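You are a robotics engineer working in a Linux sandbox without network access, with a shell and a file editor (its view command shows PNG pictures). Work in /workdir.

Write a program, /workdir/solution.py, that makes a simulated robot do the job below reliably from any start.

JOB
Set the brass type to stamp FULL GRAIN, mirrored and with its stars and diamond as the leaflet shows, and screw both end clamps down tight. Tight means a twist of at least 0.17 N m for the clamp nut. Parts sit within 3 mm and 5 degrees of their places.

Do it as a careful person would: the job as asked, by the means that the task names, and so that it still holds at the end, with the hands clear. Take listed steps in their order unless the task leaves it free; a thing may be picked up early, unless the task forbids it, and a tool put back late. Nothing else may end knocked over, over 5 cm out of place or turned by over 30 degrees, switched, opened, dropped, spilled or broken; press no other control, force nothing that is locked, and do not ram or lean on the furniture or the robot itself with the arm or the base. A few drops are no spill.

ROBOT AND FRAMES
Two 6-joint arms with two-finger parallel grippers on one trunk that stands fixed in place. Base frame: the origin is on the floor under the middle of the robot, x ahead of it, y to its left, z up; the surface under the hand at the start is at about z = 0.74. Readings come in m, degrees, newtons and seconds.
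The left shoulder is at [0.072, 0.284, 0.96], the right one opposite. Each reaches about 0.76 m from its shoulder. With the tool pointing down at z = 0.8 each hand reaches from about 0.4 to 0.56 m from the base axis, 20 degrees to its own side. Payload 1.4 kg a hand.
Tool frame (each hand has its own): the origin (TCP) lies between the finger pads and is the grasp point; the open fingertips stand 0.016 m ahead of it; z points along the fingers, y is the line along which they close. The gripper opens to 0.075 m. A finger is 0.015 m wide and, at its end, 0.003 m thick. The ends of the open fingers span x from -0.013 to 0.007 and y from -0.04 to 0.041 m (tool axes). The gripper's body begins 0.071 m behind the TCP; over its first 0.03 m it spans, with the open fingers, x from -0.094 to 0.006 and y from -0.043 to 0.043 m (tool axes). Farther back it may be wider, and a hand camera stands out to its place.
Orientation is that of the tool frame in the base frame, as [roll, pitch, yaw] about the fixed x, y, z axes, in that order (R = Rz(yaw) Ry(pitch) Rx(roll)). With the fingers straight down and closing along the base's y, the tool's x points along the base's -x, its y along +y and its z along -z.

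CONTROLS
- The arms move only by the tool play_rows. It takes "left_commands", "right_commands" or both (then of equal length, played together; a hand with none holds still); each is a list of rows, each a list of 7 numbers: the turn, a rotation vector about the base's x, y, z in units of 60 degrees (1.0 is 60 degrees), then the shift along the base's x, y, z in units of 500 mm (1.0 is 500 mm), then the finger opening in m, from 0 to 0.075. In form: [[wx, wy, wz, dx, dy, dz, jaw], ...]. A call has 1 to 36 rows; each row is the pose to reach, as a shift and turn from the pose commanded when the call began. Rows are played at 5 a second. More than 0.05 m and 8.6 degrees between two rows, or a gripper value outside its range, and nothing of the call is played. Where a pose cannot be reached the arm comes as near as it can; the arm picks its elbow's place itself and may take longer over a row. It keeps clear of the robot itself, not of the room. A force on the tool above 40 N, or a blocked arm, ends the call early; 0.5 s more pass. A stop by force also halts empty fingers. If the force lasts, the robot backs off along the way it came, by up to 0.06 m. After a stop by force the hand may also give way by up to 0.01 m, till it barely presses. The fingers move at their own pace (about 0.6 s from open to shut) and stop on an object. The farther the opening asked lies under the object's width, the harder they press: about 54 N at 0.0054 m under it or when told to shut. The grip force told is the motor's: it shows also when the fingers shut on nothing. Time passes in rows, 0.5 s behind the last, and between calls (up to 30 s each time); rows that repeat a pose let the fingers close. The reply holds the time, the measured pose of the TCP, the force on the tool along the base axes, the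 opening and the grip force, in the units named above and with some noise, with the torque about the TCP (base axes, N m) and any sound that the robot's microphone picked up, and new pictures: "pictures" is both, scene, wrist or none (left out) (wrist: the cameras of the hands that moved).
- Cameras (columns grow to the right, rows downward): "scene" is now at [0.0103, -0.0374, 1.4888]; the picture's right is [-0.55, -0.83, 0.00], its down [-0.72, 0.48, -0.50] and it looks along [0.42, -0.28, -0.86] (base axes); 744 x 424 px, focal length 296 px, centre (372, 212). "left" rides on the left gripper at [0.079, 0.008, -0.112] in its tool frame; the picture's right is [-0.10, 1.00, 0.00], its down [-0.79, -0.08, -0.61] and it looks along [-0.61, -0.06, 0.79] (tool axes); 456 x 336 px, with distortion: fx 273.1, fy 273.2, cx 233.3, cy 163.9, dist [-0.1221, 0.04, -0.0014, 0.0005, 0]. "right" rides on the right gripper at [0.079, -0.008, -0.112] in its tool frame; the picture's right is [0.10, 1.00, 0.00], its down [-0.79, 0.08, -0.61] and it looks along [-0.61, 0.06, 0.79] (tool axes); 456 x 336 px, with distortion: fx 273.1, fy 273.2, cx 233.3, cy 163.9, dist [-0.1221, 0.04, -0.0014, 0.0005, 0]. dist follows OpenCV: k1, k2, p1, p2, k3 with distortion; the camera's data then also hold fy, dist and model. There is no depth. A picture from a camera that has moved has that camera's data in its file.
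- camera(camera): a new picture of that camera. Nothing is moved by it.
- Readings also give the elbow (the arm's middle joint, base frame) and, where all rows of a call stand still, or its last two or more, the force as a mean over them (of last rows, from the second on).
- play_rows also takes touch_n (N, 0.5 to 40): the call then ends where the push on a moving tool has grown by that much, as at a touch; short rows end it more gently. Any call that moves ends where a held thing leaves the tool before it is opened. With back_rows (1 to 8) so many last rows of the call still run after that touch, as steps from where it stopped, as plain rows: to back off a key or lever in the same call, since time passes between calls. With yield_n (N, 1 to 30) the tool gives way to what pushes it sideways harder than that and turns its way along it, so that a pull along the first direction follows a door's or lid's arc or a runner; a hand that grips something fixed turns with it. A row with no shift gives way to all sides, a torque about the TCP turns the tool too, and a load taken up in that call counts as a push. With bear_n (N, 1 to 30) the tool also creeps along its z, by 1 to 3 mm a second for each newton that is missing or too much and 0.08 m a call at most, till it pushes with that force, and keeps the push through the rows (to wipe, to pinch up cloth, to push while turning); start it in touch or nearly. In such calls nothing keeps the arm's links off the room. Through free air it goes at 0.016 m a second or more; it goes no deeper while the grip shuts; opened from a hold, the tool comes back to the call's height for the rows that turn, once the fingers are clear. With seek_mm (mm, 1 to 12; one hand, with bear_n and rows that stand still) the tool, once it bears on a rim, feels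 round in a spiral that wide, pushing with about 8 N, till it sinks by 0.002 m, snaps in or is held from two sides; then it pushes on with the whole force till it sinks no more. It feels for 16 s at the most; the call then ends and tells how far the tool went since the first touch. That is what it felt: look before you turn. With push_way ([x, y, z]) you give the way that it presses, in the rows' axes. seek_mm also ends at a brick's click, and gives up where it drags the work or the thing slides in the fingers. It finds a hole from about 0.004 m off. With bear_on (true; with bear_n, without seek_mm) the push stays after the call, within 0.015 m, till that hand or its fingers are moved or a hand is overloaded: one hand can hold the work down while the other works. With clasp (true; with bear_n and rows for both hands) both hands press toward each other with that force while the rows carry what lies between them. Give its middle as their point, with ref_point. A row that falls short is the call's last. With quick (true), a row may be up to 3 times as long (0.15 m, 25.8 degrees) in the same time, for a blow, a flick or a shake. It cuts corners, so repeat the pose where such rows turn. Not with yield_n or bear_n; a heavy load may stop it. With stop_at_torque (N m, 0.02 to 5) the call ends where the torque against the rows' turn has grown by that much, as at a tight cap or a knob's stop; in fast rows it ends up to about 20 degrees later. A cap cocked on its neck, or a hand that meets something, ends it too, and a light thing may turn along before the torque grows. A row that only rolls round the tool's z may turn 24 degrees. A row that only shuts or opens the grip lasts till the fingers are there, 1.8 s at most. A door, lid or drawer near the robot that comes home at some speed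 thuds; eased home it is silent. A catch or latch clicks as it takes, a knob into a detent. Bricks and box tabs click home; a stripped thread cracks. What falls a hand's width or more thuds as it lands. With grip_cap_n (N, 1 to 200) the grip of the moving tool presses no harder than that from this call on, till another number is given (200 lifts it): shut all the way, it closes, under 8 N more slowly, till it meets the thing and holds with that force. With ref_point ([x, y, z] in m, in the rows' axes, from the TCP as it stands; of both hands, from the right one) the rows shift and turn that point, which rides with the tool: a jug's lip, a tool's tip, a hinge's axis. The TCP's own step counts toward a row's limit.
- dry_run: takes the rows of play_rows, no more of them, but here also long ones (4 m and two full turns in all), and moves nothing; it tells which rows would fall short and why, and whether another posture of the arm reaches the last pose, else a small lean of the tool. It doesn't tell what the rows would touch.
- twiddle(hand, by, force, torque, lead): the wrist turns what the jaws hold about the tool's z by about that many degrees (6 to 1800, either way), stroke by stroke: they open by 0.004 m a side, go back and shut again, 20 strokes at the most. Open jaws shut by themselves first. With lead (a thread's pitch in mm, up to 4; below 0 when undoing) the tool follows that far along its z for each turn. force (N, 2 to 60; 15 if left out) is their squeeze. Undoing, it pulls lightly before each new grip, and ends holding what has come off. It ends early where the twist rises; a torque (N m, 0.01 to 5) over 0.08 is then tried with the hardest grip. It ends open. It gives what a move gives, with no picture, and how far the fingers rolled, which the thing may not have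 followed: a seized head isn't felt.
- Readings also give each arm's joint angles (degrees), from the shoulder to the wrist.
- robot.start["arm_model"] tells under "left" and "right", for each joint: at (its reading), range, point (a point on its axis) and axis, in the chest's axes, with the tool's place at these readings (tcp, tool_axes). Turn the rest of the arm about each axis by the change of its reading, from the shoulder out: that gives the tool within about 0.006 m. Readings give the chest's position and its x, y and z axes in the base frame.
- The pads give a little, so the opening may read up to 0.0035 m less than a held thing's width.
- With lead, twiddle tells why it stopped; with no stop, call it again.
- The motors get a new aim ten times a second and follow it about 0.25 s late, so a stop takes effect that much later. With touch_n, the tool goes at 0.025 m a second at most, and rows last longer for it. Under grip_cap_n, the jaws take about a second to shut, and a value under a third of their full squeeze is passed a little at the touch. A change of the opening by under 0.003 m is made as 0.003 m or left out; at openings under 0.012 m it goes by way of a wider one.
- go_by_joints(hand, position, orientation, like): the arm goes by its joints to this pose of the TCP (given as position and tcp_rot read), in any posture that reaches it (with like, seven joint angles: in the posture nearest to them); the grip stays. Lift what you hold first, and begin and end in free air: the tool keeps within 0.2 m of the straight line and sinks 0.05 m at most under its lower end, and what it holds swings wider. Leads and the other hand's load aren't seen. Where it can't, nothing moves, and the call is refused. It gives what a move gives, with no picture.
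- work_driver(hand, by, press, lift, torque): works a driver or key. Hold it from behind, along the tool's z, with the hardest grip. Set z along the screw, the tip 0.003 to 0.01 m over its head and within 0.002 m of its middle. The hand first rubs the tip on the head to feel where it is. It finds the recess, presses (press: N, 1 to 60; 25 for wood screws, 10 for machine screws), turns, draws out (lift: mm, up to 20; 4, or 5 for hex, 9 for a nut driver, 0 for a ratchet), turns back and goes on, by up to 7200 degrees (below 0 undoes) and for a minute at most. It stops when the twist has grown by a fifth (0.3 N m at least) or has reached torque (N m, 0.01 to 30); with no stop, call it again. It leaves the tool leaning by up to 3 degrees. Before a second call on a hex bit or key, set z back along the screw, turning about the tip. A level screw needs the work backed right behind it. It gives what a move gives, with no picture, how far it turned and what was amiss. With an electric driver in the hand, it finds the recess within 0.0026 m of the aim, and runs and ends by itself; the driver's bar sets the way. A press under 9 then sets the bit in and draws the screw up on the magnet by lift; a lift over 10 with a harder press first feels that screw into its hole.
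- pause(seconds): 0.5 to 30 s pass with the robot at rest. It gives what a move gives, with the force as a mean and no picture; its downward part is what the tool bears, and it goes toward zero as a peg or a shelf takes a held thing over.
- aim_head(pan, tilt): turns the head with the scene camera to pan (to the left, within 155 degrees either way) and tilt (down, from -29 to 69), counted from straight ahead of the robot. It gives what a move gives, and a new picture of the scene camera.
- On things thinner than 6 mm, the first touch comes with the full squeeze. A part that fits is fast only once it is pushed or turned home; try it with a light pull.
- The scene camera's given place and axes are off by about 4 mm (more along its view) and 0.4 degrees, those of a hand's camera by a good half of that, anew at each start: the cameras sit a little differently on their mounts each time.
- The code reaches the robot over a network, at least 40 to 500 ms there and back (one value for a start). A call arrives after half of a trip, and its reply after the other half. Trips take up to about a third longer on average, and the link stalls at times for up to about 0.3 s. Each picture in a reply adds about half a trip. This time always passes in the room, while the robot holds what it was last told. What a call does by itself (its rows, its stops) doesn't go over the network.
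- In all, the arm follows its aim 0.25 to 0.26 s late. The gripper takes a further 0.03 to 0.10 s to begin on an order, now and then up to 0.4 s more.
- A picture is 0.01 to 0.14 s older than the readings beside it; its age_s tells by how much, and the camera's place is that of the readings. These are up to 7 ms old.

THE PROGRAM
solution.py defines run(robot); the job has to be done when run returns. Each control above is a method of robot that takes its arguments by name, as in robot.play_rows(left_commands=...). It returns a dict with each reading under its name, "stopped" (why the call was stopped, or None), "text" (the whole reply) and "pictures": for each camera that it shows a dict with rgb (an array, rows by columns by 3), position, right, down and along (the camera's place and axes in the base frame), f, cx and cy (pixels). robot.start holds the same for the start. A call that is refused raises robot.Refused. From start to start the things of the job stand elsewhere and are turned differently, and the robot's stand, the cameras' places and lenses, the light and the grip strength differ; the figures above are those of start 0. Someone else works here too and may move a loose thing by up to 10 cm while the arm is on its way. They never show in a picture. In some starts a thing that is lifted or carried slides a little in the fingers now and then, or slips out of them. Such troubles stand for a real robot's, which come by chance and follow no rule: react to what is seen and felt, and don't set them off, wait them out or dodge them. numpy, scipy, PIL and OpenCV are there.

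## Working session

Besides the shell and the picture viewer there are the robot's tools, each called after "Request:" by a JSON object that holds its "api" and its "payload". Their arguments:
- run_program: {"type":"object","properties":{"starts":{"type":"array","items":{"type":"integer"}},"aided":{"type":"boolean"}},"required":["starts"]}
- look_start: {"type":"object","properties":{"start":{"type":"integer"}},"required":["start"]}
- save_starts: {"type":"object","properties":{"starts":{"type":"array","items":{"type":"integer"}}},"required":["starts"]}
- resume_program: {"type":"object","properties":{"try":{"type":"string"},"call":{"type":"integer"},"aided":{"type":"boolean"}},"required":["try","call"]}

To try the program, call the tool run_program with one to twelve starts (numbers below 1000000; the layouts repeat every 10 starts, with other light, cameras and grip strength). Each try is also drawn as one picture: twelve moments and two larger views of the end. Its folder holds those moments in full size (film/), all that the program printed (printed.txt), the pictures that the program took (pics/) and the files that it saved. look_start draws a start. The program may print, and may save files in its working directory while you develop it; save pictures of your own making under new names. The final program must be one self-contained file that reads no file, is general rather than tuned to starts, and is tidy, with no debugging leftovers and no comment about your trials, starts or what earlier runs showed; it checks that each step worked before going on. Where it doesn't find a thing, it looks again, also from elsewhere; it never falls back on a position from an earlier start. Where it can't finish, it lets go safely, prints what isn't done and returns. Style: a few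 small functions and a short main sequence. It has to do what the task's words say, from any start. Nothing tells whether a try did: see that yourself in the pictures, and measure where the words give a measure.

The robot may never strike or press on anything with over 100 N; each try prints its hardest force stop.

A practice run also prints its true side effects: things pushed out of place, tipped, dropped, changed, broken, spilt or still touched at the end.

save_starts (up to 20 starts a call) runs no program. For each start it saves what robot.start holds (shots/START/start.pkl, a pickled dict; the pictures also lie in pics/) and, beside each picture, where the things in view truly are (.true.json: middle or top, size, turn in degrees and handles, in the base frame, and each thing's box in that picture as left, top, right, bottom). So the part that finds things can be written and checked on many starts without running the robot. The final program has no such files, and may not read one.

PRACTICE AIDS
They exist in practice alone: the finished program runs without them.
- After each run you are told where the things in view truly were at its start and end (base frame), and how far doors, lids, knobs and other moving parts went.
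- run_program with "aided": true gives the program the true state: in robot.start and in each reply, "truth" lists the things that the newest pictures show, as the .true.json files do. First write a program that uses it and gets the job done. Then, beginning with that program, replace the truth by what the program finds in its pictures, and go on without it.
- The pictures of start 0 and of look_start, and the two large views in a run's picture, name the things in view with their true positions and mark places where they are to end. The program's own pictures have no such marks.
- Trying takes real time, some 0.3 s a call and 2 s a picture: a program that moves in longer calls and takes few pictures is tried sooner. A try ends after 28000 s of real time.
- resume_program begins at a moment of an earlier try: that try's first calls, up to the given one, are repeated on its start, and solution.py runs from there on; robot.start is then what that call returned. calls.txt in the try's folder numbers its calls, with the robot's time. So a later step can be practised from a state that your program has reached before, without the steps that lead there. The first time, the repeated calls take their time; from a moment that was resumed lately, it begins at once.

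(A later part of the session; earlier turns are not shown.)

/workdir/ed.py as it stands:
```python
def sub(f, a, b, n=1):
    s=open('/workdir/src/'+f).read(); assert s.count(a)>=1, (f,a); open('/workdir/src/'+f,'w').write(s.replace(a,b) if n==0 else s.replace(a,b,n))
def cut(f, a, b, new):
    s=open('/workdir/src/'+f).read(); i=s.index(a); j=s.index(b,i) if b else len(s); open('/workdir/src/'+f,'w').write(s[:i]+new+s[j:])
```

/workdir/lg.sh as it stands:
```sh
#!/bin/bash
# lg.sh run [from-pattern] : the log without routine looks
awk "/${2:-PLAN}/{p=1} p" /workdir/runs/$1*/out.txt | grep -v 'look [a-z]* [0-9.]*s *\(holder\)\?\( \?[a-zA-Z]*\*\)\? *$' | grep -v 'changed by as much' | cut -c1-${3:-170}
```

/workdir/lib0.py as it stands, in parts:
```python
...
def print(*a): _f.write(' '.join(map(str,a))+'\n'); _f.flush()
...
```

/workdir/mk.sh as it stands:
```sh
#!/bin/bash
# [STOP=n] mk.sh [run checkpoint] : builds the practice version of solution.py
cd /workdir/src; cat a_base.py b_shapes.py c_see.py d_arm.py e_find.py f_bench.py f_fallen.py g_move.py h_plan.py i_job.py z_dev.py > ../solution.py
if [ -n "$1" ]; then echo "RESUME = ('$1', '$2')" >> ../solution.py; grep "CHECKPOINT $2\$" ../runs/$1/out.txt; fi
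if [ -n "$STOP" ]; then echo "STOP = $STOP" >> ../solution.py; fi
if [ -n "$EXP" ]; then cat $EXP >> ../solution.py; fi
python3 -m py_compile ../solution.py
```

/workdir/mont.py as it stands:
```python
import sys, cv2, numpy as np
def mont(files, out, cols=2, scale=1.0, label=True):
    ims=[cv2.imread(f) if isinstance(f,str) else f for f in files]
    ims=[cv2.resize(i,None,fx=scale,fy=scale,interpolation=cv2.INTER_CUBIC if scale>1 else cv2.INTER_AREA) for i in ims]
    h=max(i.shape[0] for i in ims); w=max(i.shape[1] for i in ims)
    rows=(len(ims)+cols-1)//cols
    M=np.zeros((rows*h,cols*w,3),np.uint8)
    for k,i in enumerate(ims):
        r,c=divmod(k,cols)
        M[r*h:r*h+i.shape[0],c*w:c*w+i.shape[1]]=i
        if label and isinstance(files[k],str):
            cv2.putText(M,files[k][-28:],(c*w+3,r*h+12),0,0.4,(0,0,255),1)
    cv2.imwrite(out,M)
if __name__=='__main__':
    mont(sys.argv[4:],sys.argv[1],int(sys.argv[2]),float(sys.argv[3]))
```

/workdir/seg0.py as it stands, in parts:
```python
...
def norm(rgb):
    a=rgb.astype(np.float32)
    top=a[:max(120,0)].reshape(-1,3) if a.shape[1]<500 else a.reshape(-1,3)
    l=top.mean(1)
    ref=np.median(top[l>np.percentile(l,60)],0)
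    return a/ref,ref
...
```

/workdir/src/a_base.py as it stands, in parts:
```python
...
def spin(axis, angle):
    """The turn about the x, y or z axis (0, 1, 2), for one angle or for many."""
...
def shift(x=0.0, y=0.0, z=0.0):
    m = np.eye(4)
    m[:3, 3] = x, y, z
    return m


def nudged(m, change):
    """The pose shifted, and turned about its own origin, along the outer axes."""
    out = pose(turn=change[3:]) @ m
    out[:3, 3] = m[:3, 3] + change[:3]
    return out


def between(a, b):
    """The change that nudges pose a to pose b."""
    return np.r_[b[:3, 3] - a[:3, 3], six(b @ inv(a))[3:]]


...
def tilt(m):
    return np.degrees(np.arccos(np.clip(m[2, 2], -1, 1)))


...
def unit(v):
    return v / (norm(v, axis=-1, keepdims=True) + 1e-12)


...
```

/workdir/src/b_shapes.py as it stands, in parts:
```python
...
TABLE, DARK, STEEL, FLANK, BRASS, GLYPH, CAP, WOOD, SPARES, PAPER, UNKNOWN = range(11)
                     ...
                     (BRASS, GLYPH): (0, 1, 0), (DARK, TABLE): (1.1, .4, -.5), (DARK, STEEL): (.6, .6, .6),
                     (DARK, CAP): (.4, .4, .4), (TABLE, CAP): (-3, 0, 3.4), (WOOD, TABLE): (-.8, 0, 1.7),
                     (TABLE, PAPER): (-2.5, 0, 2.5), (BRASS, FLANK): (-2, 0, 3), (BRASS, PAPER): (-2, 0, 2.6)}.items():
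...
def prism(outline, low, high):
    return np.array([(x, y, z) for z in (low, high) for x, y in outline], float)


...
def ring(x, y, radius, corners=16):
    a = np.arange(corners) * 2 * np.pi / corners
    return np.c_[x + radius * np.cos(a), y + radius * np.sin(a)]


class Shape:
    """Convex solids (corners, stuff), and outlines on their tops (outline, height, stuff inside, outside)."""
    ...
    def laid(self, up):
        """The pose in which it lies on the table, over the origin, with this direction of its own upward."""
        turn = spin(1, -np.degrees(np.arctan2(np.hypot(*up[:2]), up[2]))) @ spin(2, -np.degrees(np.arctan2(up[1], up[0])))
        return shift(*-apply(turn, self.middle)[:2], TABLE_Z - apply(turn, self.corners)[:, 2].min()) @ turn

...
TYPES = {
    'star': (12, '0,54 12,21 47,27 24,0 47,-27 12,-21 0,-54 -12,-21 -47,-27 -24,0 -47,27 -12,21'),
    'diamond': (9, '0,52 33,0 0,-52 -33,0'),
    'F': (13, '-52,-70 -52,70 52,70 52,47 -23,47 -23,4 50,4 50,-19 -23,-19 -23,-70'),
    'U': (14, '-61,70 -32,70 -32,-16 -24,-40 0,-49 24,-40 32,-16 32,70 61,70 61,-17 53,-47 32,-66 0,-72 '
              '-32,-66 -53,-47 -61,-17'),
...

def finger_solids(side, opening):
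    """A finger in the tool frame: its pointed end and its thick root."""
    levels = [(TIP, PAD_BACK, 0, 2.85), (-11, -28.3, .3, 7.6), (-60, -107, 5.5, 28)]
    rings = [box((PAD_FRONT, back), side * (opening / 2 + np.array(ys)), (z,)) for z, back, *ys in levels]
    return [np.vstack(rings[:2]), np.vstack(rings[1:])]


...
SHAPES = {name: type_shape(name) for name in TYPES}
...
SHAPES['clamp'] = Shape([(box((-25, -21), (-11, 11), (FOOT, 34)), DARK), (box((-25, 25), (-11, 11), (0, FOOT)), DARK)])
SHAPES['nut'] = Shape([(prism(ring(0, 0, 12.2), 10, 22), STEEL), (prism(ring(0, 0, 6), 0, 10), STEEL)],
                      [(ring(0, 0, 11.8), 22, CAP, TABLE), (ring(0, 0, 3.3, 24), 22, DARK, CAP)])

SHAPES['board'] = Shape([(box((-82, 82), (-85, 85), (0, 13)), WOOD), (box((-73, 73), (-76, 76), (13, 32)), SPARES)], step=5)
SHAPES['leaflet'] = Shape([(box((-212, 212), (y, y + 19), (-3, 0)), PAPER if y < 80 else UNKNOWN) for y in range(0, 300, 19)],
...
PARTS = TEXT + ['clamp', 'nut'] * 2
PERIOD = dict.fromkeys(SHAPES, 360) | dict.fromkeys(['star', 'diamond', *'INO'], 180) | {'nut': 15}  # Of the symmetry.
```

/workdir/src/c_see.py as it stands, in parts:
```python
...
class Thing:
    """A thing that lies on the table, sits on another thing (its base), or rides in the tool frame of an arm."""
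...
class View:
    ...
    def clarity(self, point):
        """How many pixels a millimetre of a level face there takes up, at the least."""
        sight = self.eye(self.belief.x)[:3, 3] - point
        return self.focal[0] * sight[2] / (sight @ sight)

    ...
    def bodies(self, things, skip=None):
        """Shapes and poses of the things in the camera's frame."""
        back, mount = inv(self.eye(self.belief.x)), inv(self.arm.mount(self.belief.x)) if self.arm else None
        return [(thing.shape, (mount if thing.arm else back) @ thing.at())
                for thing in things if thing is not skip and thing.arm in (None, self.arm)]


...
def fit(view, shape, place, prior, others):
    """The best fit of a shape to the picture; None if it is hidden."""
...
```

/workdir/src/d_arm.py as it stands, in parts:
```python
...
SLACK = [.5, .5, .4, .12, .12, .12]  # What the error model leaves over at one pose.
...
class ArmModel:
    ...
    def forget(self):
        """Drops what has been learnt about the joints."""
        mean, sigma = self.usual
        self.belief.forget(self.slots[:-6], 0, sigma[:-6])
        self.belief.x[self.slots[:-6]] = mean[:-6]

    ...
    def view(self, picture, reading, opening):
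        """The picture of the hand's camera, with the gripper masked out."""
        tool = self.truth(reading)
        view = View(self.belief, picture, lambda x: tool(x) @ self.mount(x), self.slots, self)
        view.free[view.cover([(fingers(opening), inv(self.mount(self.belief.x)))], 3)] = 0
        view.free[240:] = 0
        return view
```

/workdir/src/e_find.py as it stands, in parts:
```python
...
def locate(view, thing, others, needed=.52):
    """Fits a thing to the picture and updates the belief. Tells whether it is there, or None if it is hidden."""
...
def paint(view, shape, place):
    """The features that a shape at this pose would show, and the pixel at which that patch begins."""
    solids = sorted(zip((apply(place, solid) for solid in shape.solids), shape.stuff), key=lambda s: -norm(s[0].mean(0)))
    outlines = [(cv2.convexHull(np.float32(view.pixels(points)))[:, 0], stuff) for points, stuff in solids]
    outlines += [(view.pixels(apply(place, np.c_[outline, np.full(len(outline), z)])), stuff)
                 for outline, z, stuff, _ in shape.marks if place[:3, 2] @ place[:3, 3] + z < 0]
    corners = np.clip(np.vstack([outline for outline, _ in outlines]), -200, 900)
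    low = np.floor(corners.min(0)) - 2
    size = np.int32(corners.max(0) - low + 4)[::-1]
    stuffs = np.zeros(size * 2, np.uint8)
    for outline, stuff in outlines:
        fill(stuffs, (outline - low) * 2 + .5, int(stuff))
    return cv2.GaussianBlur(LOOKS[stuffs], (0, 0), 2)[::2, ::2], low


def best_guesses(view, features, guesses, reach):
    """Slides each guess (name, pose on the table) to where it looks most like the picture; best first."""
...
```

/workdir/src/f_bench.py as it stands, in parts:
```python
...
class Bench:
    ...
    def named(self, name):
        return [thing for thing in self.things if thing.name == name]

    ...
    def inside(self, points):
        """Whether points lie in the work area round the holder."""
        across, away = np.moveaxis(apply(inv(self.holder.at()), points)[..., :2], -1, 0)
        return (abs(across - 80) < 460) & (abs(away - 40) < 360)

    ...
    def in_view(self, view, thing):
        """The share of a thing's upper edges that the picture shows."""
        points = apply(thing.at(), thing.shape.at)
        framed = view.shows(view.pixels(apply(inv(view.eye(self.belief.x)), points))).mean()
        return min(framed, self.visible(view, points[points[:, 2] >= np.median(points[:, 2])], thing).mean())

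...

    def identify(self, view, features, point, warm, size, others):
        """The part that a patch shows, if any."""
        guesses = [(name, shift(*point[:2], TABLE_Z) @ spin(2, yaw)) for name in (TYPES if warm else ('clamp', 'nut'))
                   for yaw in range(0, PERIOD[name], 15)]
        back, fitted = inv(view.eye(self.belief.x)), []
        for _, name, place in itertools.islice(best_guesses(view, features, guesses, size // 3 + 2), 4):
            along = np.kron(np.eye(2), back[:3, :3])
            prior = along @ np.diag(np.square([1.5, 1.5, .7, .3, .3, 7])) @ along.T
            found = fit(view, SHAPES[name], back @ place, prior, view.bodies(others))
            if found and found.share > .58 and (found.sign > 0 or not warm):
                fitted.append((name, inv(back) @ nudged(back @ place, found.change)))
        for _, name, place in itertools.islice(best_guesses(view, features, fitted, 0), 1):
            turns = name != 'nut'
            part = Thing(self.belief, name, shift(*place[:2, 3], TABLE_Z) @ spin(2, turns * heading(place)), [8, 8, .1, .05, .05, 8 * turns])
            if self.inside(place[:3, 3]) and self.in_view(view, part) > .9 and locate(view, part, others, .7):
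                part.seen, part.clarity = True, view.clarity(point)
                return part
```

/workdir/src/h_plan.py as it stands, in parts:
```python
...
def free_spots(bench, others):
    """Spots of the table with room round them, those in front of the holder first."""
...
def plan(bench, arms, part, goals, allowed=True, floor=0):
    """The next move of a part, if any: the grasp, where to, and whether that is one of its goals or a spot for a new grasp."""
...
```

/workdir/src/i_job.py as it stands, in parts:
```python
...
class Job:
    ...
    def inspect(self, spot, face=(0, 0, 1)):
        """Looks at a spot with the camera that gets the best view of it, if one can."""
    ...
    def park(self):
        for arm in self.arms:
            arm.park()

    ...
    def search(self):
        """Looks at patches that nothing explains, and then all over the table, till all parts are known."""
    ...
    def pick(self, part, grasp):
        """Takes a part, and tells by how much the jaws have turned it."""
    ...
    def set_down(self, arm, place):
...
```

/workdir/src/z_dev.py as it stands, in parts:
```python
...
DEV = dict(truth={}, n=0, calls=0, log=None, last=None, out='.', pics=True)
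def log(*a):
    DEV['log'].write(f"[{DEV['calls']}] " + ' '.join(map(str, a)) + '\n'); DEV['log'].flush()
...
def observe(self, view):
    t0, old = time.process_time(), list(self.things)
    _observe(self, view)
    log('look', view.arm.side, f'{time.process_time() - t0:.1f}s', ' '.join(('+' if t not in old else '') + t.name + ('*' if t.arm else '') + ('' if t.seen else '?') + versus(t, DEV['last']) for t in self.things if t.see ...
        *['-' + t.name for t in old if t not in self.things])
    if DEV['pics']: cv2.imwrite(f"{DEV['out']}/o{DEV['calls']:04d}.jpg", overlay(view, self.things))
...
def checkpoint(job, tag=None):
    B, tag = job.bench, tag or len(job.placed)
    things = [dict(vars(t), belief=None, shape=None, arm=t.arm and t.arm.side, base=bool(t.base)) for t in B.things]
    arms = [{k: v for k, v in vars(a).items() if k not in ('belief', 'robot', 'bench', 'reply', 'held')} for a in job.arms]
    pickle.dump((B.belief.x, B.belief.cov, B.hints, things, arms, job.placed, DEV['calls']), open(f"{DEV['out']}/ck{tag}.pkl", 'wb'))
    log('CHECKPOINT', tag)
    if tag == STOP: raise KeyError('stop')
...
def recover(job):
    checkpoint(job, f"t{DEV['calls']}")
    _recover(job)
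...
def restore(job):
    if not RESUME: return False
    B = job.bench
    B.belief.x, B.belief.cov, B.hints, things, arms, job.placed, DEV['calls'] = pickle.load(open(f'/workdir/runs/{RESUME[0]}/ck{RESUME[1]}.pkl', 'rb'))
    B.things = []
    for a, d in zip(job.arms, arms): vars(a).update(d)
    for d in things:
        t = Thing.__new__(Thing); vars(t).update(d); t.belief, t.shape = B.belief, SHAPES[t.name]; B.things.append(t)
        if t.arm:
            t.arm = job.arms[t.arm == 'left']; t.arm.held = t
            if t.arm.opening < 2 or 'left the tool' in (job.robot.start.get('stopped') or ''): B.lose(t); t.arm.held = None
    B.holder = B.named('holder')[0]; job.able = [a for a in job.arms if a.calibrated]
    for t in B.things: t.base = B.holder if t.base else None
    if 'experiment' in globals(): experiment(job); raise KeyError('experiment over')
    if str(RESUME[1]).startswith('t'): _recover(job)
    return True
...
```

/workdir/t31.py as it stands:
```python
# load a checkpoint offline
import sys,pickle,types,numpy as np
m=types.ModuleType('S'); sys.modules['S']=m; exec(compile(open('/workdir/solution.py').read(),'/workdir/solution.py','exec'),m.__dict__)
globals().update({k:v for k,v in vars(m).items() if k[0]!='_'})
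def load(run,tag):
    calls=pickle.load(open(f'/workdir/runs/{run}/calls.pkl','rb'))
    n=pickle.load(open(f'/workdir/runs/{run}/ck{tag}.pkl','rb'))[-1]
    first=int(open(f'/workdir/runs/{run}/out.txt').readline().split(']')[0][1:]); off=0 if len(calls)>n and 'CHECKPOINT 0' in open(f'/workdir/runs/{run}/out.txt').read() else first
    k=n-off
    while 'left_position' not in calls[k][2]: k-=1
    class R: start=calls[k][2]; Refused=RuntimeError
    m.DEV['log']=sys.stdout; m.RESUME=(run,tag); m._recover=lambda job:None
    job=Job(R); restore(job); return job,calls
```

View /workdir/v/a.png

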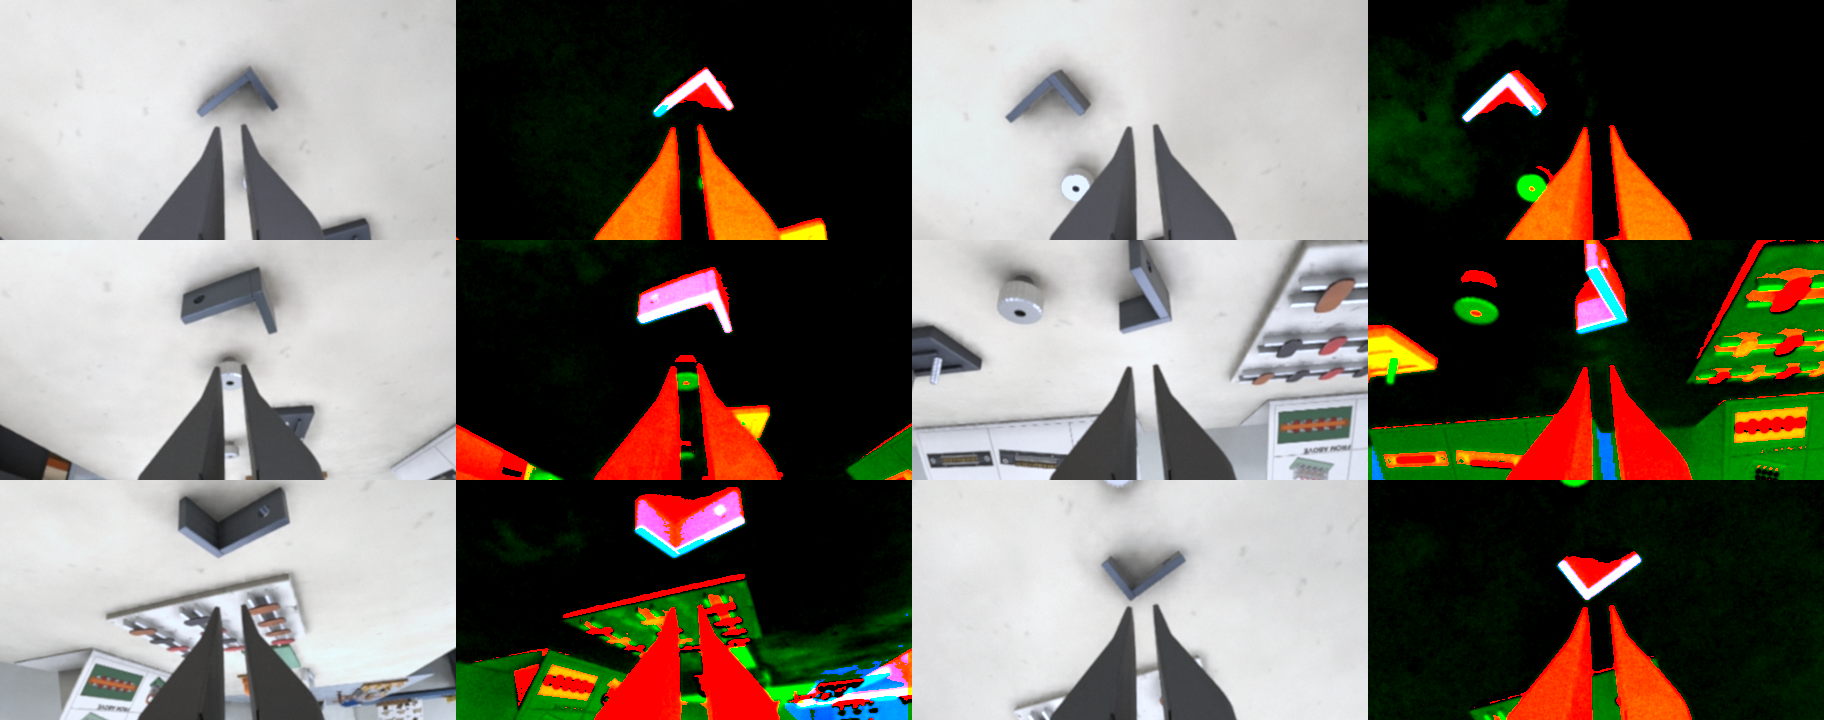

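```bash
cd /workdir && for d in runs/0[1-4]*; do [ -f $d/out.txt ] || continue; n=$(grep -c 'grip error' $d/out.txt); s=$(grep -c 'left the tool' $d/out.txt); [ $n -gt 2 ] && echo "$d picks=$n slips=$s $(grep -B12 'STOPPED.*left the tool' $d/out.txt | grep 'PLAN\|STOPPED' | sed 's/merit.*//; s/STOPPED play_rows stopped//; s/(.*//' | tr '\n' ' ' | cut -c1-200)"; done; grep -i -h 'slip\|slid' runs/04*/printed.txt runs/038*/printed.txt | head
```

```text
runs/017_start1 picks=3 slips=0 
runs/022_start1 picks=4 slips=1 [130] PLAN U right  [144]    in row 4  
runs/025_start5 picks=5 slips=0 
runs/026_start5 picks=12 slips=0 
runs/027_start5 picks=12 slips=0 
runs/028_start5 picks=8 slips=0 
runs/029_start5 picks=4 slips=0 
runs/030_start5 picks=5 slips=0 
runs/031_start1 picks=10 slips=1 [439] PLAN F right  [451]    in row 1  
runs/031_start2 picks=13 slips=0 
runs/033_start0 picks=4 slips=0 
runs/034_start2 picks=24 slips=0 
runs/034_start3 picks=23 slips=0 
runs/037_start3 picks=4 slips=1 [823]    in row 18  
runs/038_start25 picks=17 slips=0 
runs/038_start26 picks=26 slips=2 [466] PLAN I right  [482]    in row 22  [960]    in row 19  
runs/038_start28 picks=7 slips=0 
runs/040_start33 picks=20 slips=1 [545] PLAN clamp left  [555]    in row 1  
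runs/040_start34 picks=21 slips=1 [125] PLAN U right  [139]    in row 1  
runs/040_start35 picks=26 slips=0 
runs/040_start38 picks=23 slips=0 
```

```bash
cd /workdir && cat src/x_exp.py t27.py; grep -n 'CHECKPOINT 1[2-5]\|PLAN [cn]' runs/040_start34/out.txt runs/040_start33/out.txt runs/038_start26/out.txt| cut -c1-150
```

```text
def tr(name):
    t = [t for t in DEV['last'] if tname(t['name']) == name and t['foot_top_z'][0] > .745]
    return [(np.int32(np.round(np.multiply(t['centre'], 1000))).tolist(), t['foot_top_z'], t['yaw'], t['tilt']) for t in t]
def F(arm): return arm.reply[arm.side + '_contact_force']
def exp(self, arm, goal):
    H = self.bench.holder; name = arm.held.name
    base = np.eye(4); base[:3, :3] = goal[:3, :3]
    for what, x, y, z in ('wall', 52, -6, 44), ('stud', 118, 0, 34), ('base', 133, 0, 14):
        g = shift(x, y, z) @ base
        self.hover(arm, shift(z=6) @ g)
        arm.play([arm.reading] * 8, bear_n=3, push_way=[0, 0, -1]); arm.look()
        log('EXP', what, six(inv(H.at()) @ arm.tool @ arm.held.at()), F(arm), tr(name))
        arm.line(shift(z=12) @ arm.tool, 4)
    for dy in 0, 1.2, -1.2, 0, 2.2, -2.2:
        g = shift(48, 0, FLOOR) @ base
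        self.hover(arm, shift(0, dy, 13) @ g)
        arm.play([arm.reading] * 8, bear_n=3, push_way=[0, 0, -1])
        log('EXP bear', dy, self.offset(arm, g), F(arm))
        if self.offset(arm, g)[2] > 3:
            t0 = arm.reply['time']
            arm.play([arm.reading] * 2, bear_n=3, seek_mm=3, push_way=[0, 0, -1])
            log('EXP seek', self.offset(arm, g), F(arm), round(arm.reply['time'] - t0), arm.reply['text'].split('tilt')[-1][16:])
        arm.play([arm.reading] * 5, yield_n=1)
        log('EXP relax', self.offset(arm, g), F(arm), arm.reply['text'].split('tilt')[-1][16:])
        arm.line(shift(z=2) @ arm.tool, 1)
        log('EXP lift', self.offset(arm, g), F(arm))
        arm.line(shift(*H.at()[:3, 0] * 5) @ arm.tool, .8)
        arm.look()
        log('EXP slide', self.offset(arm, g), F(arm), tr(name))
        arm.line(shift(z=15) @ arm.tool, 4)
    raise Trouble('end')
Job.seat_type = exp
from t16 import *
from multiprocessing import Pool
cv2.setNumThreads(1)
def one(a):
    s,name,up,seed=a
    rng=np.random.default_rng(seed); B,arms=world(s); H=B.holder.at(); T0=time.time()
    B.things=[t for k,t in enumerate(B.things) if k<5 or rng.random()<.6]
    R=Relief(B.things,20)
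    while True:
        p=apply(H,np.array([rng.uniform(-150,150),rng.uniform(-130,100),0]))
        if R.room(shift(*p),np.zeros((1,3)))==0: break
    sh=SHAPES[name]; t=Thing(B.belief,name,shift(*p[:2])@spin(2,rng.uniform(0,360))@sh.resting(sh.laid(np.array(up,float))),[0]*6); B.things.append(t); txt=''
    for k in range(5):
        if tilt(t.at())<8: break
        m=plan_righting(B,arms,t)
        if not m: txt+=' FAIL'; break
        g,P,_=m; tl=lambda T:round(np.sign(-T[2,0])*tilt(T@DOWN))
        txt+=f" {g.arm.side[0]}[{tl(t.at()@g.hold)},{tl(P@g.hold)}]->{tilt(P):.0f}({g.merit:.1f})"
        flat=sh.resting(P); flat=shift(*apply(P,sh.middle)[:2])@spin(2,heading(P@inv(flat)))@flat
        if name=='nut': flat=flat@spin(2,heading(inv(flat)@spin(1,-90)))
        t.put(flat,[0]*6)
    return f'{s} {name} {up} {time.time()-T0:.0f}s'+txt
jobs=[(k%10,n,u,k) for k,(n,u) in enumerate([(n,u) for n in('I','diamond','star','R') for u in((1,0,0),(-1,0,0),(0,1,0),(0,0,-1))]+[('clamp',u) for u in((1,0,0),(0,1,0),(0,-1,0),(-.5,0,-.85))]+[('nut',u) for u in((1,0,0),(1,0,0),(0,0,-1))])]
if __name__=='__main__':
    for r in Pool(2).imap(one,jobs): print(r,flush=True)
runs/040_start34/out.txt:302:[430] CHECKPOINT 12
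runs/040_start34/out.txt:303:[430] PLAN clamp right merit -0.41 width 22 tilt 8 8 [-15.4    0.    38.12] final
runs/040_start34/out.txt:322:[457] CHECKPOINT 13
runs/040_start34/out.txt:323:[457] PLAN clamp right merit 0.72 width 22 tilt 32 32 [-26.02   0.    21.06] [  25.   -100.     -0.33    0.01   -0.06 -16
runs/040_start34/out.txt:333:[477] PLAN clamp right merit 0.52 width 22 tilt 0 0 [-17.   0.  39.] final
runs/040_start34/out.txt:352:[505] CHECKPOINT 14
runs/040_start34/out.txt:353:[505] PLAN nut right merit 1.10 width 24 tilt 0 0 [-0. -0. 26.] final
runs/040_start34/out.txt:393:[633] CHECKPOINT 15
runs/040_start34/out.txt:394:[633] PLAN nut right merit 1.10 width 24 tilt 0 0 [-0.  0. 26.] final
runs/040_start33/out.txt:323:[502] CHECKPOINT 12
runs/040_start33/out.txt:324:[502] PLAN clamp right merit 0.11 width 22 tilt 36 36 [-12.5   -0.    39.56] final
runs/040_start33/out.txt:345:[532] CHECKPOINT 13
runs/040_start33/out.txt:349:[545] PLAN clamp left merit 0.56 width 21 tilt 0 0 [-23.   -0.   25.5] [  25.   -100.     -0.35    0.02   -0.05   90.42]
runs/038_start26/out.txt:397:[647] CHECKPOINT 12
runs/038_start26/out.txt:398:[647] PLAN clamp right merit 0.81 width 4 tilt 36 36 [-23.    -4.78  32.13] [  -0.   -125.     -0.39    0.01    0.06 -135
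runs/038_start26/out.txt:408:[674] PLAN clamp right merit -0.25 width 22 tilt 40 40 [-11.35  -0.    36.99] final
runs/038_start26/out.txt:433:[705] CHECKPOINT 13
runs/038_start26/out.txt:434:[705] PLAN clamp left merit 0.12 width 22 tilt 4 4 [-17.79   0.    37.18] final
runs/038_start26/out.txt:455:[734] CHECKPOINT 14
runs/038_start26/out.txt:456:[734] PLAN nut right merit 0.98 width 24 tilt 0 0 [-0.  -0.  27.5] final
runs/038_start26/out.txt:504:[855] CHECKPOINT 15
runs/038_start26/out.txt:505:[855] PLAN nut left merit 1.00 width 24 tilt 0 0 [-0.  0. 26.] final
```

```bash
cd /workdir && cat > src/x_drop.py <<'E'
def lay(job, part, up, spot):
    B = job.bench
    goals = [shift(*spot) @ spin(2, yaw) @ part.shape.laid(unit(np.array(up, float))) for yaw in range(0, 360, 20)]
    for _ in range(2):
        grasp, place, final = plan(B, job.able, part, goals)
        log('LAY', part.name, up, grasp.merit, final)
        job.pick(part, grasp); job.set_down(grasp.arm, place)
        if final: break
    return place
def tour(job, spot):
    spot = np.r_[spot, 755]
    job.inspect(spot)
    for side in range(0, 360, 90): job.inspect(spot, .75 * (spin(2, side) @ spin(1, 60))[:3, 2])
    log('TOUR', spot, [(t['name'], t['centre'], t['tilt'], t['yaw']) for t in DEV['last'] if norm(np.multiply(t['centre'][:2], 1000) - spot[:2]) < 60])
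def experiment(job):
    B = job.bench; job.search(); spots = free_spots(B, B.things); log(spots)
    parts = B.named('nut') + B.named('clamp')
    for k, (part, up) in enumerate(zip(parts, [(1, 0, 0), (1, 0, -.9), (1, 0, -.2), (.6, 0, -.6)])):
        try:
            spot = free_spots(B, B.things)[0]
            lay(job, part, up, spot)
            tour(job, spot)
            B.things.append(Thing(B.belief, 'O', shift(*spot, 740), [0] * 6)); B.things[-1].base = None; B.things[-1].name = 'chest'
        except Exception as e: log('EXC', repr(e)); job.recover()
    B.things = [t for k, t in enumerate(B.things) if t.name != 'chest' or k == 0]
    job.park(); checkpoint(job, 'x')
E
EXP=x_drop.py ./mk.sh 040_start34 12
```

```text
[430] CHECKPOINT 12
```

Request:
{"api": "resume_program", "payload": {"try": "040_start34", "call": 430, "aided": true}}

```text
start 34: the program ran to its end; ended at 1056 s after 64 calls; force stops 0; side effects: none; picture: runs/041_start34/film.png
truly, at the start (base frame, m): star type middle [0.085, -0.542, 0.752], turned 28.0 degrees; letter u type middle [0.354, -0.408, 0.752], turned -67.0 degrees; letter l type middle [0.354, -0.194, 0.752], turned -22.0 degrees; letter l type middle [0.243, -0.213, 0.752], turned 112.0 degrees; diamond type middle [0.359, -0.516, 0.752], turned 163.0 degrees; letter g type middle [0.428, -0.475, 0.752], turned 60.0 degrees; letter r type middle [0.564, -0.356, 0.752], turned -86.0 degrees; letter a type middle [0.284, -0.299, 0.752], turned -139.0 degrees; letter i type middle [0.231, -0.33, 0.752], turned 40.0 degrees; star type middle [0.223, -0.166, 0.752], turned 174.0 degrees; end clamp middle [0.656, -0.111, 0.757], turned 43.0 degrees; end clamp middle [0.445, -0.354,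 0.757], turned -3.0 degrees; clamp nut middle [0.5, -0.294, 0.751], turned -175.0 degrees; clamp nut middle [0.51, -0.098, 0.751], turned 47.0 degrees; letter o type middle [0.19, -0.401, 0.761], turned -133.0 degrees; letter e type middle [0.28, -0.485, 0.761], turned -133.0 degrees
truly, at the end (base frame, m): star type middle [0.441, -0.224, 0.786], turned -135.0 degrees; letter f type middle [0.346, -0.318, 0.786], turned -135.0 degrees; letter u type middle [0.356, -0.309, 0.786], turned -135.0 degrees; letter l type middle [0.375, -0.29, 0.786], turned -135.0 degrees; letter l type middle [0.366, -0.299, 0.786], turned -135.0 degrees; diamond type middle [0.383, -0.282, 0.786], turned -135.0 degrees; letter g type middle [0.392, -0.273, 0.786], turned -135.0 degrees; letter r type middle [0.403, -0.263, 0.786], turned -135.0 degrees; letter a type middle [0.414, -0.251, 0.786], turned -135.0 degrees; letter i type middle [0.422, -0.242, 0.786], turned 45.0 degrees; letter n type middle [0.431, -0.234, 0.786], turned 45.0 degrees; star type middle [0.337, -0.327, 0.786], turned -135.0 degrees; end clamp middle [0.656, -0.111, 0.757], turned 43.0 degrees; end clamp middle [0.445, -0.354, 0.757], turned -3.0 degrees; clamp nut middle [0.297, -0.224, 0.752], turned 31.0 degrees; clamp nut middle [0.51, -0.098, 0.751], turned 47.0 degrees
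                                      ^^^^^^^^^^^^^^^^^^^^^^^^^^^^^^^^^
KeyError: 'experiment over'
```

```bash
cd /workdir && ./lg.sh 041_start34 . 260 | grep -v look | head -40; python3 mont.py v/a.png 3 0.6 $(ls runs/041_start34/o*.jpg | tail -15)
```

```text
[430] [array([ 304.98, -220.69]), array([ 234.27, -220.81]), array([ 304.86, -149.98]), array([ 269.75, -291.46]), array([ 375.63, -185.21]), array([ 234.15, -150.1 ]), array([ 199.04, -291.59]), array([ 375.51, -114.5 ])]
[430] LAY nut (1, 0, 0) 1.0999983602308716 False
[439] grip error [-0.96 -0.16 -0.21  0.21 -0.24  0.01] opening 23.599999999999998 24 0
[441] in hand True [0.06 0.05 0.16 0.01 0.1  0.02]
[447] set down [-0.2  -0.46 -1.93  0.07  0.08  0.01]
[450] LAY nut (1, 0, 0) 0.4292126624176664 True
[460] grip error [-0.49  1.15  0.64  0.01  0.04  0.04] opening 23.2 24 0
[462] in hand True [-0.82  0.02  0.83  0.04 -0.22  0.03]
[468] set down [ 0.84 -1.83 -0.1  -1.09 -0.16  0.11]
[484] TOUR [ 304.98 -220.69  755.  ] [('clamp nut', [0.297, -0.224, 0.752], 90, 31.0)]
[484] EXC TypeError('cannot unpack non-iterable NoneType object')
[484] CHECKPOINT t484
[487] EXC TypeError('cannot unpack non-iterable NoneType object')
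[487] CHECKPOINT t487
[490] EXC TypeError('cannot unpack non-iterable NoneType object')
[490] CHECKPOINT t490
[494] CHECKPOINT x
[494] Traceback (most recent call last):
  File "solution.py", line 1695, in run
    try: _run(rec)
         ~~~~^^^^^
  File "solution.py", line 1584, in run
    if not restore(job):
           ~~~~~~~^^^^^
  File "solution.py", line 1688, in restore
    if 'experiment' in globals(): experiment(job); raise KeyError('experiment over')
                                                   ^^^^^^^^^^^^^^^^^^^^^^^^^^^^^^^^^
KeyError: 'experiment over'
```

View /workdir/v/a.png

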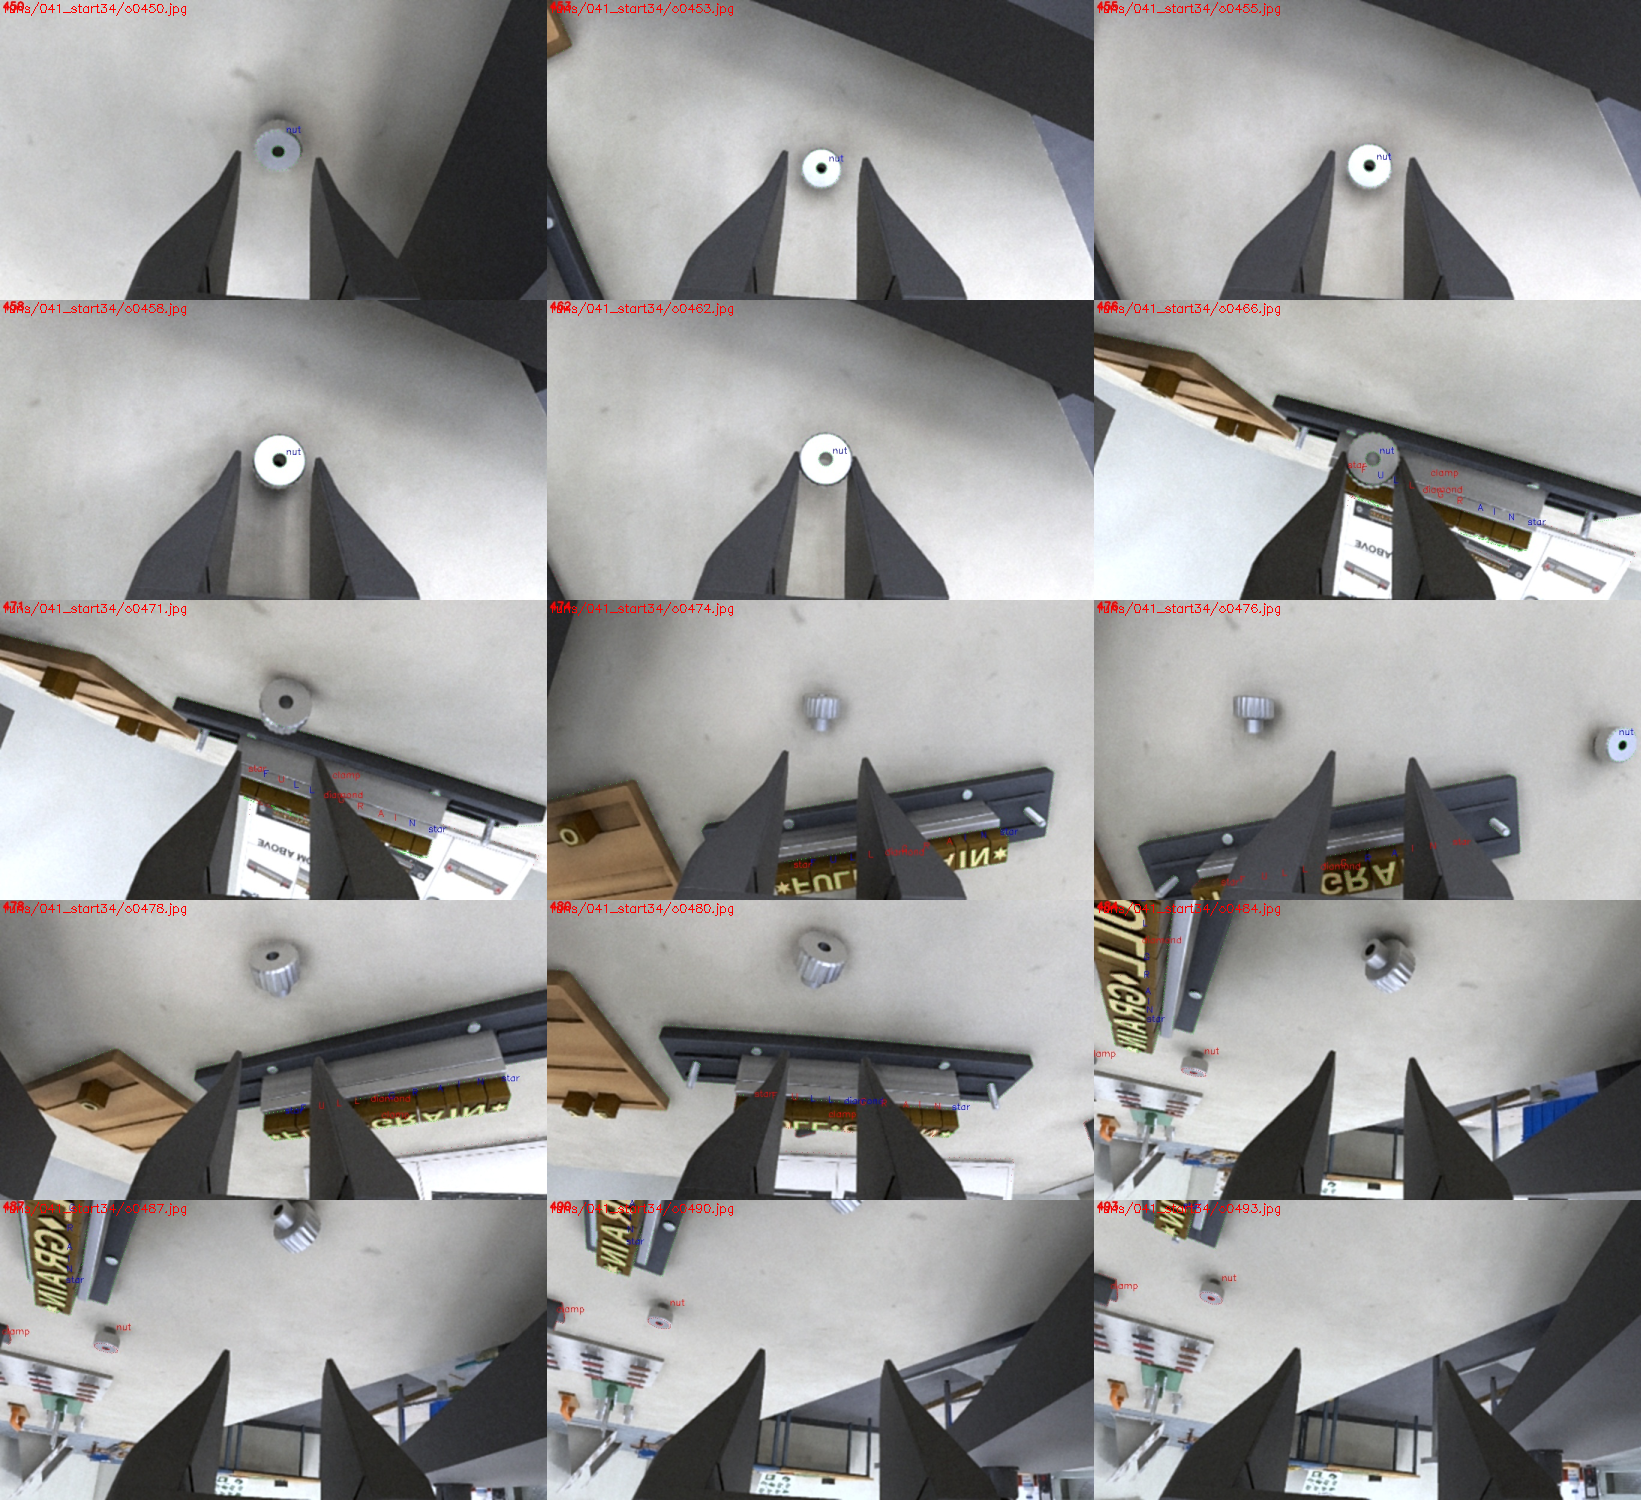

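```bash
cd /workdir && cat > t41.py <<'E'
# replays the looks of a run from a checkpoint, offline, and keeps the views
import sys
from t31 import *
from mont import mont
def views_at(run,tag,ks):
    calls=pickle.load(open(f'/workdir/runs/{run}/calls.pkl','rb'))
    lines=[l for l in open(f'/workdir/runs/{run}/out.txt') if ' look ' in l]
    cams=[k for k,c in enumerate(calls) if c[0]=='camera' and c[1]['camera']!='scene']
    off=int(lines[0].split(']')[0][1:])-cams[0]
    n=pickle.load(open(f'/workdir/runs/{run}/ck{tag}.pkl','rb'))[-1]; k=n-off
    while 'left_position' not in calls[k][2]: k-=1
    class R: start=calls[k][2]; Refused=RuntimeError
    m.RESUME=(run,tag); m._recover=lambda job:None; m.DEV['pics']=False; m.DEV['log']=open('/dev/null','w'); vars(m).pop('experiment',None)
    job=Job(R); restore(job); B=job.bench; out=[]
    B.things=[t for k,t in enumerate(B.things) if not t.arm and (t.name!='chest' or k==0)]
    for a in job.arms: a.held=None
    for k in ks:
        k-=off; side=calls[k][1]['camera']; arm=job.arms[side=='left']; j=k
        while 'left_position' not in calls[j][2] : j-=1
        arm.reply=calls[j][2]; B.belief.forget(arm.slack_slots,0,SLACK)
        v=arm.view(calls[k][2]['pictures'][side],arm.reading,arm.opening); v.truth=calls[k][2].get('truth'); B.observe(v)
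        yield B,v
if __name__=='__main__':
    ims=[]
    for B,v in views_at(sys.argv[1],sys.argv[2],map(int,sys.argv[3:])):
        im=(np.clip(v.colour*.6,0,1)[...,::-1]**(1/2.2)*255).astype(np.uint8)[:150,100:350].copy()
        ims+=[im,cv2.applyColorMap(np.uint8(np.clip(v.features[:150,100:350,0]*.5+.5,0,1)*255),cv2.COLORMAP_JET)]
        print([(p.round(),w) for p,w in B.patches])
    mont([cv2.resize(i,None,fx=1.5,fy=1.5) for i in ims],'v/a.png',4)
E
./mk.sh; python3 t41.py 041_start34 t484 471 474 476 478 480 484
```

```text
[]
[(array([ 302., -220.,  755.]), False)]
[(array([ 301., -219.,  755.]), False)]
[(array([ 304., -222.,  755.]), False)]
[(array([ 305., -222.,  755.]), False)]
[(array([ 299., -209.,  755.]), False)]
```

View /workdir/v/a.png

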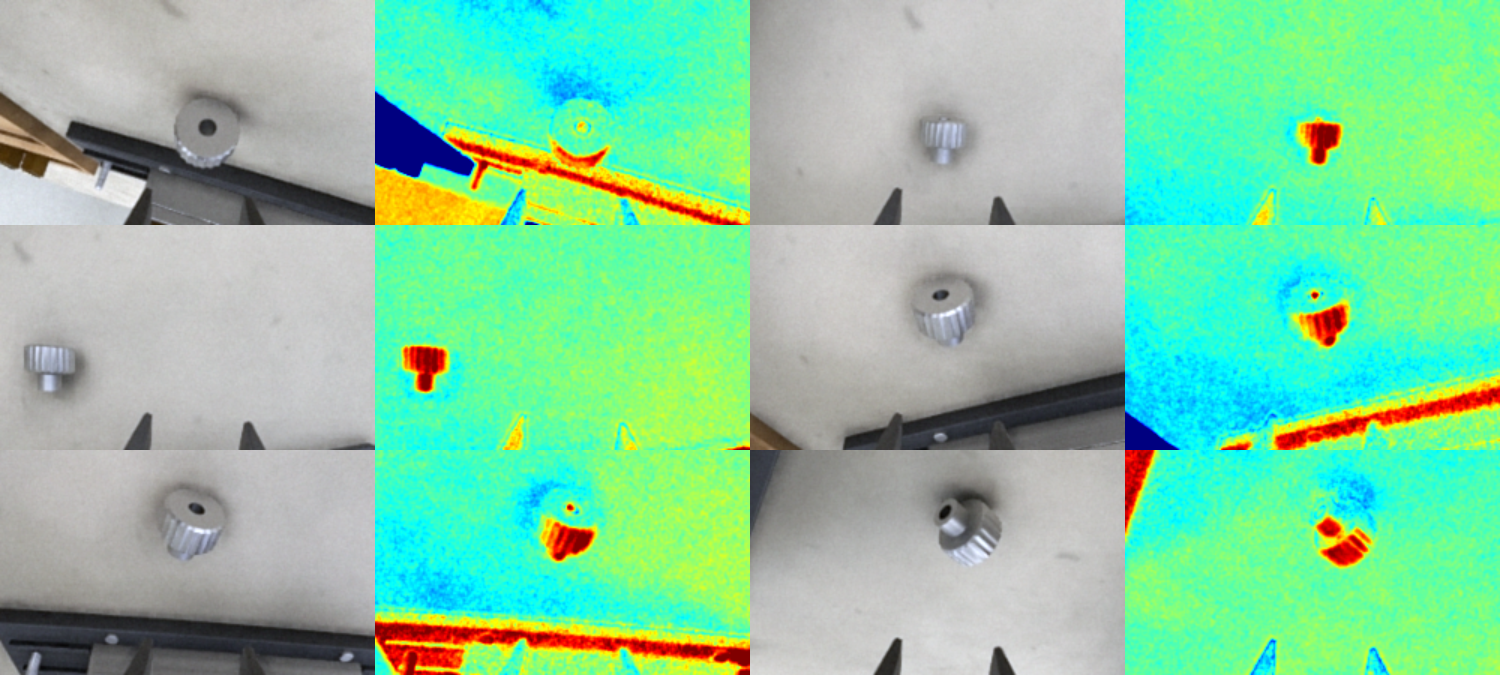

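```bash
cd /workdir && cat > /tmp/e.py <<'E'
from ed import *
sub('b_shapes.py','''SHAPES['nut'] = Shape([(prism(ring(0, 0, 12.2), 10, 22), STEEL), (prism(ring(0, 0, 6), 0, 10), STEEL)],
                      [(ring(0, 0, 11.8), 22, CAP, TABLE), (ring(0, 0, 3.3, 24), 22, DARK, CAP)])

''','''SHAPES['nut'] = nut_shape(22, 22)
SHAPES['upturned nut'] = nut_shape(10, 0)
SHAPES['lying nut'] = nut_shape()
''')
sub('b_shapes.py','''def finger_solids(''','''def nut_shape(disc=None, hole=None):
    """A nut shines where it faces up: on a disc round its hole, at these heights, or else on the x side of its barrels."""
    barrels = (12.2, 10, 22), (6, 0, 10)
    solids = [(prism(ring(0, 0, radius), *ends), STEEL) for radius, *ends in barrels]
    if disc:
        return Shape(solids, [(ring(0, 0, 11.8), disc, CAP, TABLE), (ring(0, 0, 3.3, 24), hole, DARK, CAP)])
    return Shape(solids + [(prism(ring(0, 0, radius + .1)[range(-3, 4)], low - .1, high + .1), CAP) for radius, low, high in barrels])


def finger_solids(''')
sub('b_shapes.py','(TABLE, CAP): (-3, 0, 3.4),','(TABLE, CAP): (-3, 0, 3.4), (STEEL, CAP): (-3, 0, 3.4),')
sub('b_shapes.py','''| {'nut': 15}  # Of the symmetry.
''','''| {'nut': 15, 'upturned nut': 15}  # Of the symmetry.
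# How clamps and nuts can come to rest: the shape that they show, and which direction of it points up.
POSTURES = [('clamp', (0, 0, 1)), ('clamp', (0, 1, 0)), ('clamp', (0, -1, 0)), ('clamp', (1, 0, 0)), ('clamp', (-28, 0, -46)),
            ('nut', (0, 0, 1)), ('lying nut', (1, 0, 0)), ('upturned nut', (0, 0, -1))]

''')
sub('e_find.py','''for outline, z, stuff, _ in shape.marks if place[:3, 2] @ place[:3, 3] + z < 0]''','''for outline, z, stuff, _ in shape.marks if (place[:3, 2] @ place[:3, 3] + z < 0) == (z > shape.middle[2])]''')
cut('f_bench.py','    def identify(','\n\n\n' if 0 else '''                return part
''','''    def identify(self, view, features, point, warm, size, others):
        """The part that a patch shows, if any."""
        back, fitted = inv(view.eye(self.belief.x)), []
        along = np.kron(np.eye(2), back[:3, :3])
        prior = along @ np.diag(np.square([1.5, 1.5, .7, .3, .3, 7])) @ along.T
        for postures in [[(name, (0, 0, 1)) for name in TYPES]] if warm else [[posture] for posture in POSTURES]:
            guesses = [(name, shift(*point[:2]) @ spin(2, yaw) @ SHAPES[name].laid(up))
                       for name, up in postures for yaw in range(0, PERIOD[name], 15)]
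            for score, name, place in itertools.islice(best_guesses(view, features, guesses, size // 3 + 2), 4 if warm else 2):
                found = score > 0 and fit(view, SHAPES[name], back @ place, prior, view.bodies(others))
                if found and found.share > .58 and (found.sign > 0 or not warm):
                    moved = inv(back) @ nudged(back @ place, found.change)
                    score, *_ = next(best_guesses(view, features, [(name, moved)], 0))
                    change = between(place, moved) * (1, 1, 0, 0, 0, PERIOD[name] > 15)
                    fitted.append((score if warm else score * found.share ** 4, name, nudged(place, change)))
                    DEV.setdefault('fits', []).append((name, round(tilt(place)), round(score), round(found.share, 2)))
        if fitted:
            _, name, place = max(fitted, key=lambda one: one[0])
            part = Thing(self.belief, name.split()[-1], place, [8, 8, .1, .05, .05, 8 * (PERIOD[name] > 15)], SHAPES[name])
            if self.inside(place[:3, 3]) and self.in_view(view, part) > .9 and locate(view, part, others, .7):
                part.seen, part.clarity = True, view.clarity(point)
''')
sub('z_dev.py',"shape=None, arm=","shape=[k for k, v in SHAPES.items() if v is t.shape][0], arm=")
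sub('z_dev.py',"B.belief, SHAPES[t.name];","B.belief, SHAPES[t.shape or t.name];")
E
cat ed.py; python3 /tmp/e.py; ./mk.sh; tail -30 src/f_bench.py; grep -n "marks" src/b_shapes.py | head -20
```

```text
def sub(f, a, b, n=1):
    s=open('/workdir/src/'+f).read(); assert s.count(a)>=1, (f,a); open('/workdir/src/'+f,'w').write(s.replace(a,b) if n==0 else s.replace(a,b,n))
def cut(f, a, b, new):
    s=open('/workdir/src/'+f).read(); i=s.index(a); j=s.index(b,i) if b else len(s); open('/workdir/src/'+f,'w').write(s[:i]+new+s[j:])
                    if same:
                        vars(same[0]).update(vars(part))
                        doubted.remove(same[0])
                    else:
                        self.things.append(part)
                    break

    def identify(self, view, features, point, warm, size, others):
        """The part that a patch shows, if any."""
        back, fitted = inv(view.eye(self.belief.x)), []
        along = np.kron(np.eye(2), back[:3, :3])
        prior = along @ np.diag(np.square([1.5, 1.5, .7, .3, .3, 7])) @ along.T
        for postures in [[(name, (0, 0, 1)) for name in TYPES]] if warm else [[posture] for posture in POSTURES]:
            guesses = [(name, shift(*point[:2]) @ spin(2, yaw) @ SHAPES[name].laid(up))
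                       for name, up in postures for yaw in range(0, PERIOD[name], 15)]
            for score, name, place in itertools.islice(best_guesses(view, features, guesses, size // 3 + 2), 4 if warm else 2):
                found = score > 0 and fit(view, SHAPES[name], back @ place, prior, view.bodies(others))
                if found and found.share > .58 and (found.sign > 0 or not warm):
                    moved = inv(back) @ nudged(back @ place, found.change)
                    score, *_ = next(best_guesses(view, features, [(name, moved)], 0))
                    change = between(place, moved) * (1, 1, 0, 0, 0, PERIOD[name] > 15)
                    fitted.append((score if warm else score * found.share ** 4, name, nudged(place, change)))
                    DEV.setdefault('fits', []).append((name, round(tilt(place)), round(score), round(found.share, 2)))
        if fitted:
            _, name, place = max(fitted, key=lambda one: one[0])
            part = Thing(self.belief, name.split()[-1], place, [8, 8, .1, .05, .05, 8 * (PERIOD[name] > 15)], SHAPES[name])
            if self.inside(place[:3, 3]) and self.in_view(view, part) > .9 and locate(view, part, others, .7):
                part.seen, part.clarity = True, view.clarity(point)
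                return part

30:    def __init__(self, solids, marks=(), step=2.0):
31:        self.solids, self.marks = [corners for corners, _ in solids], marks
40:        for outline, z, inner, outer in marks:
```

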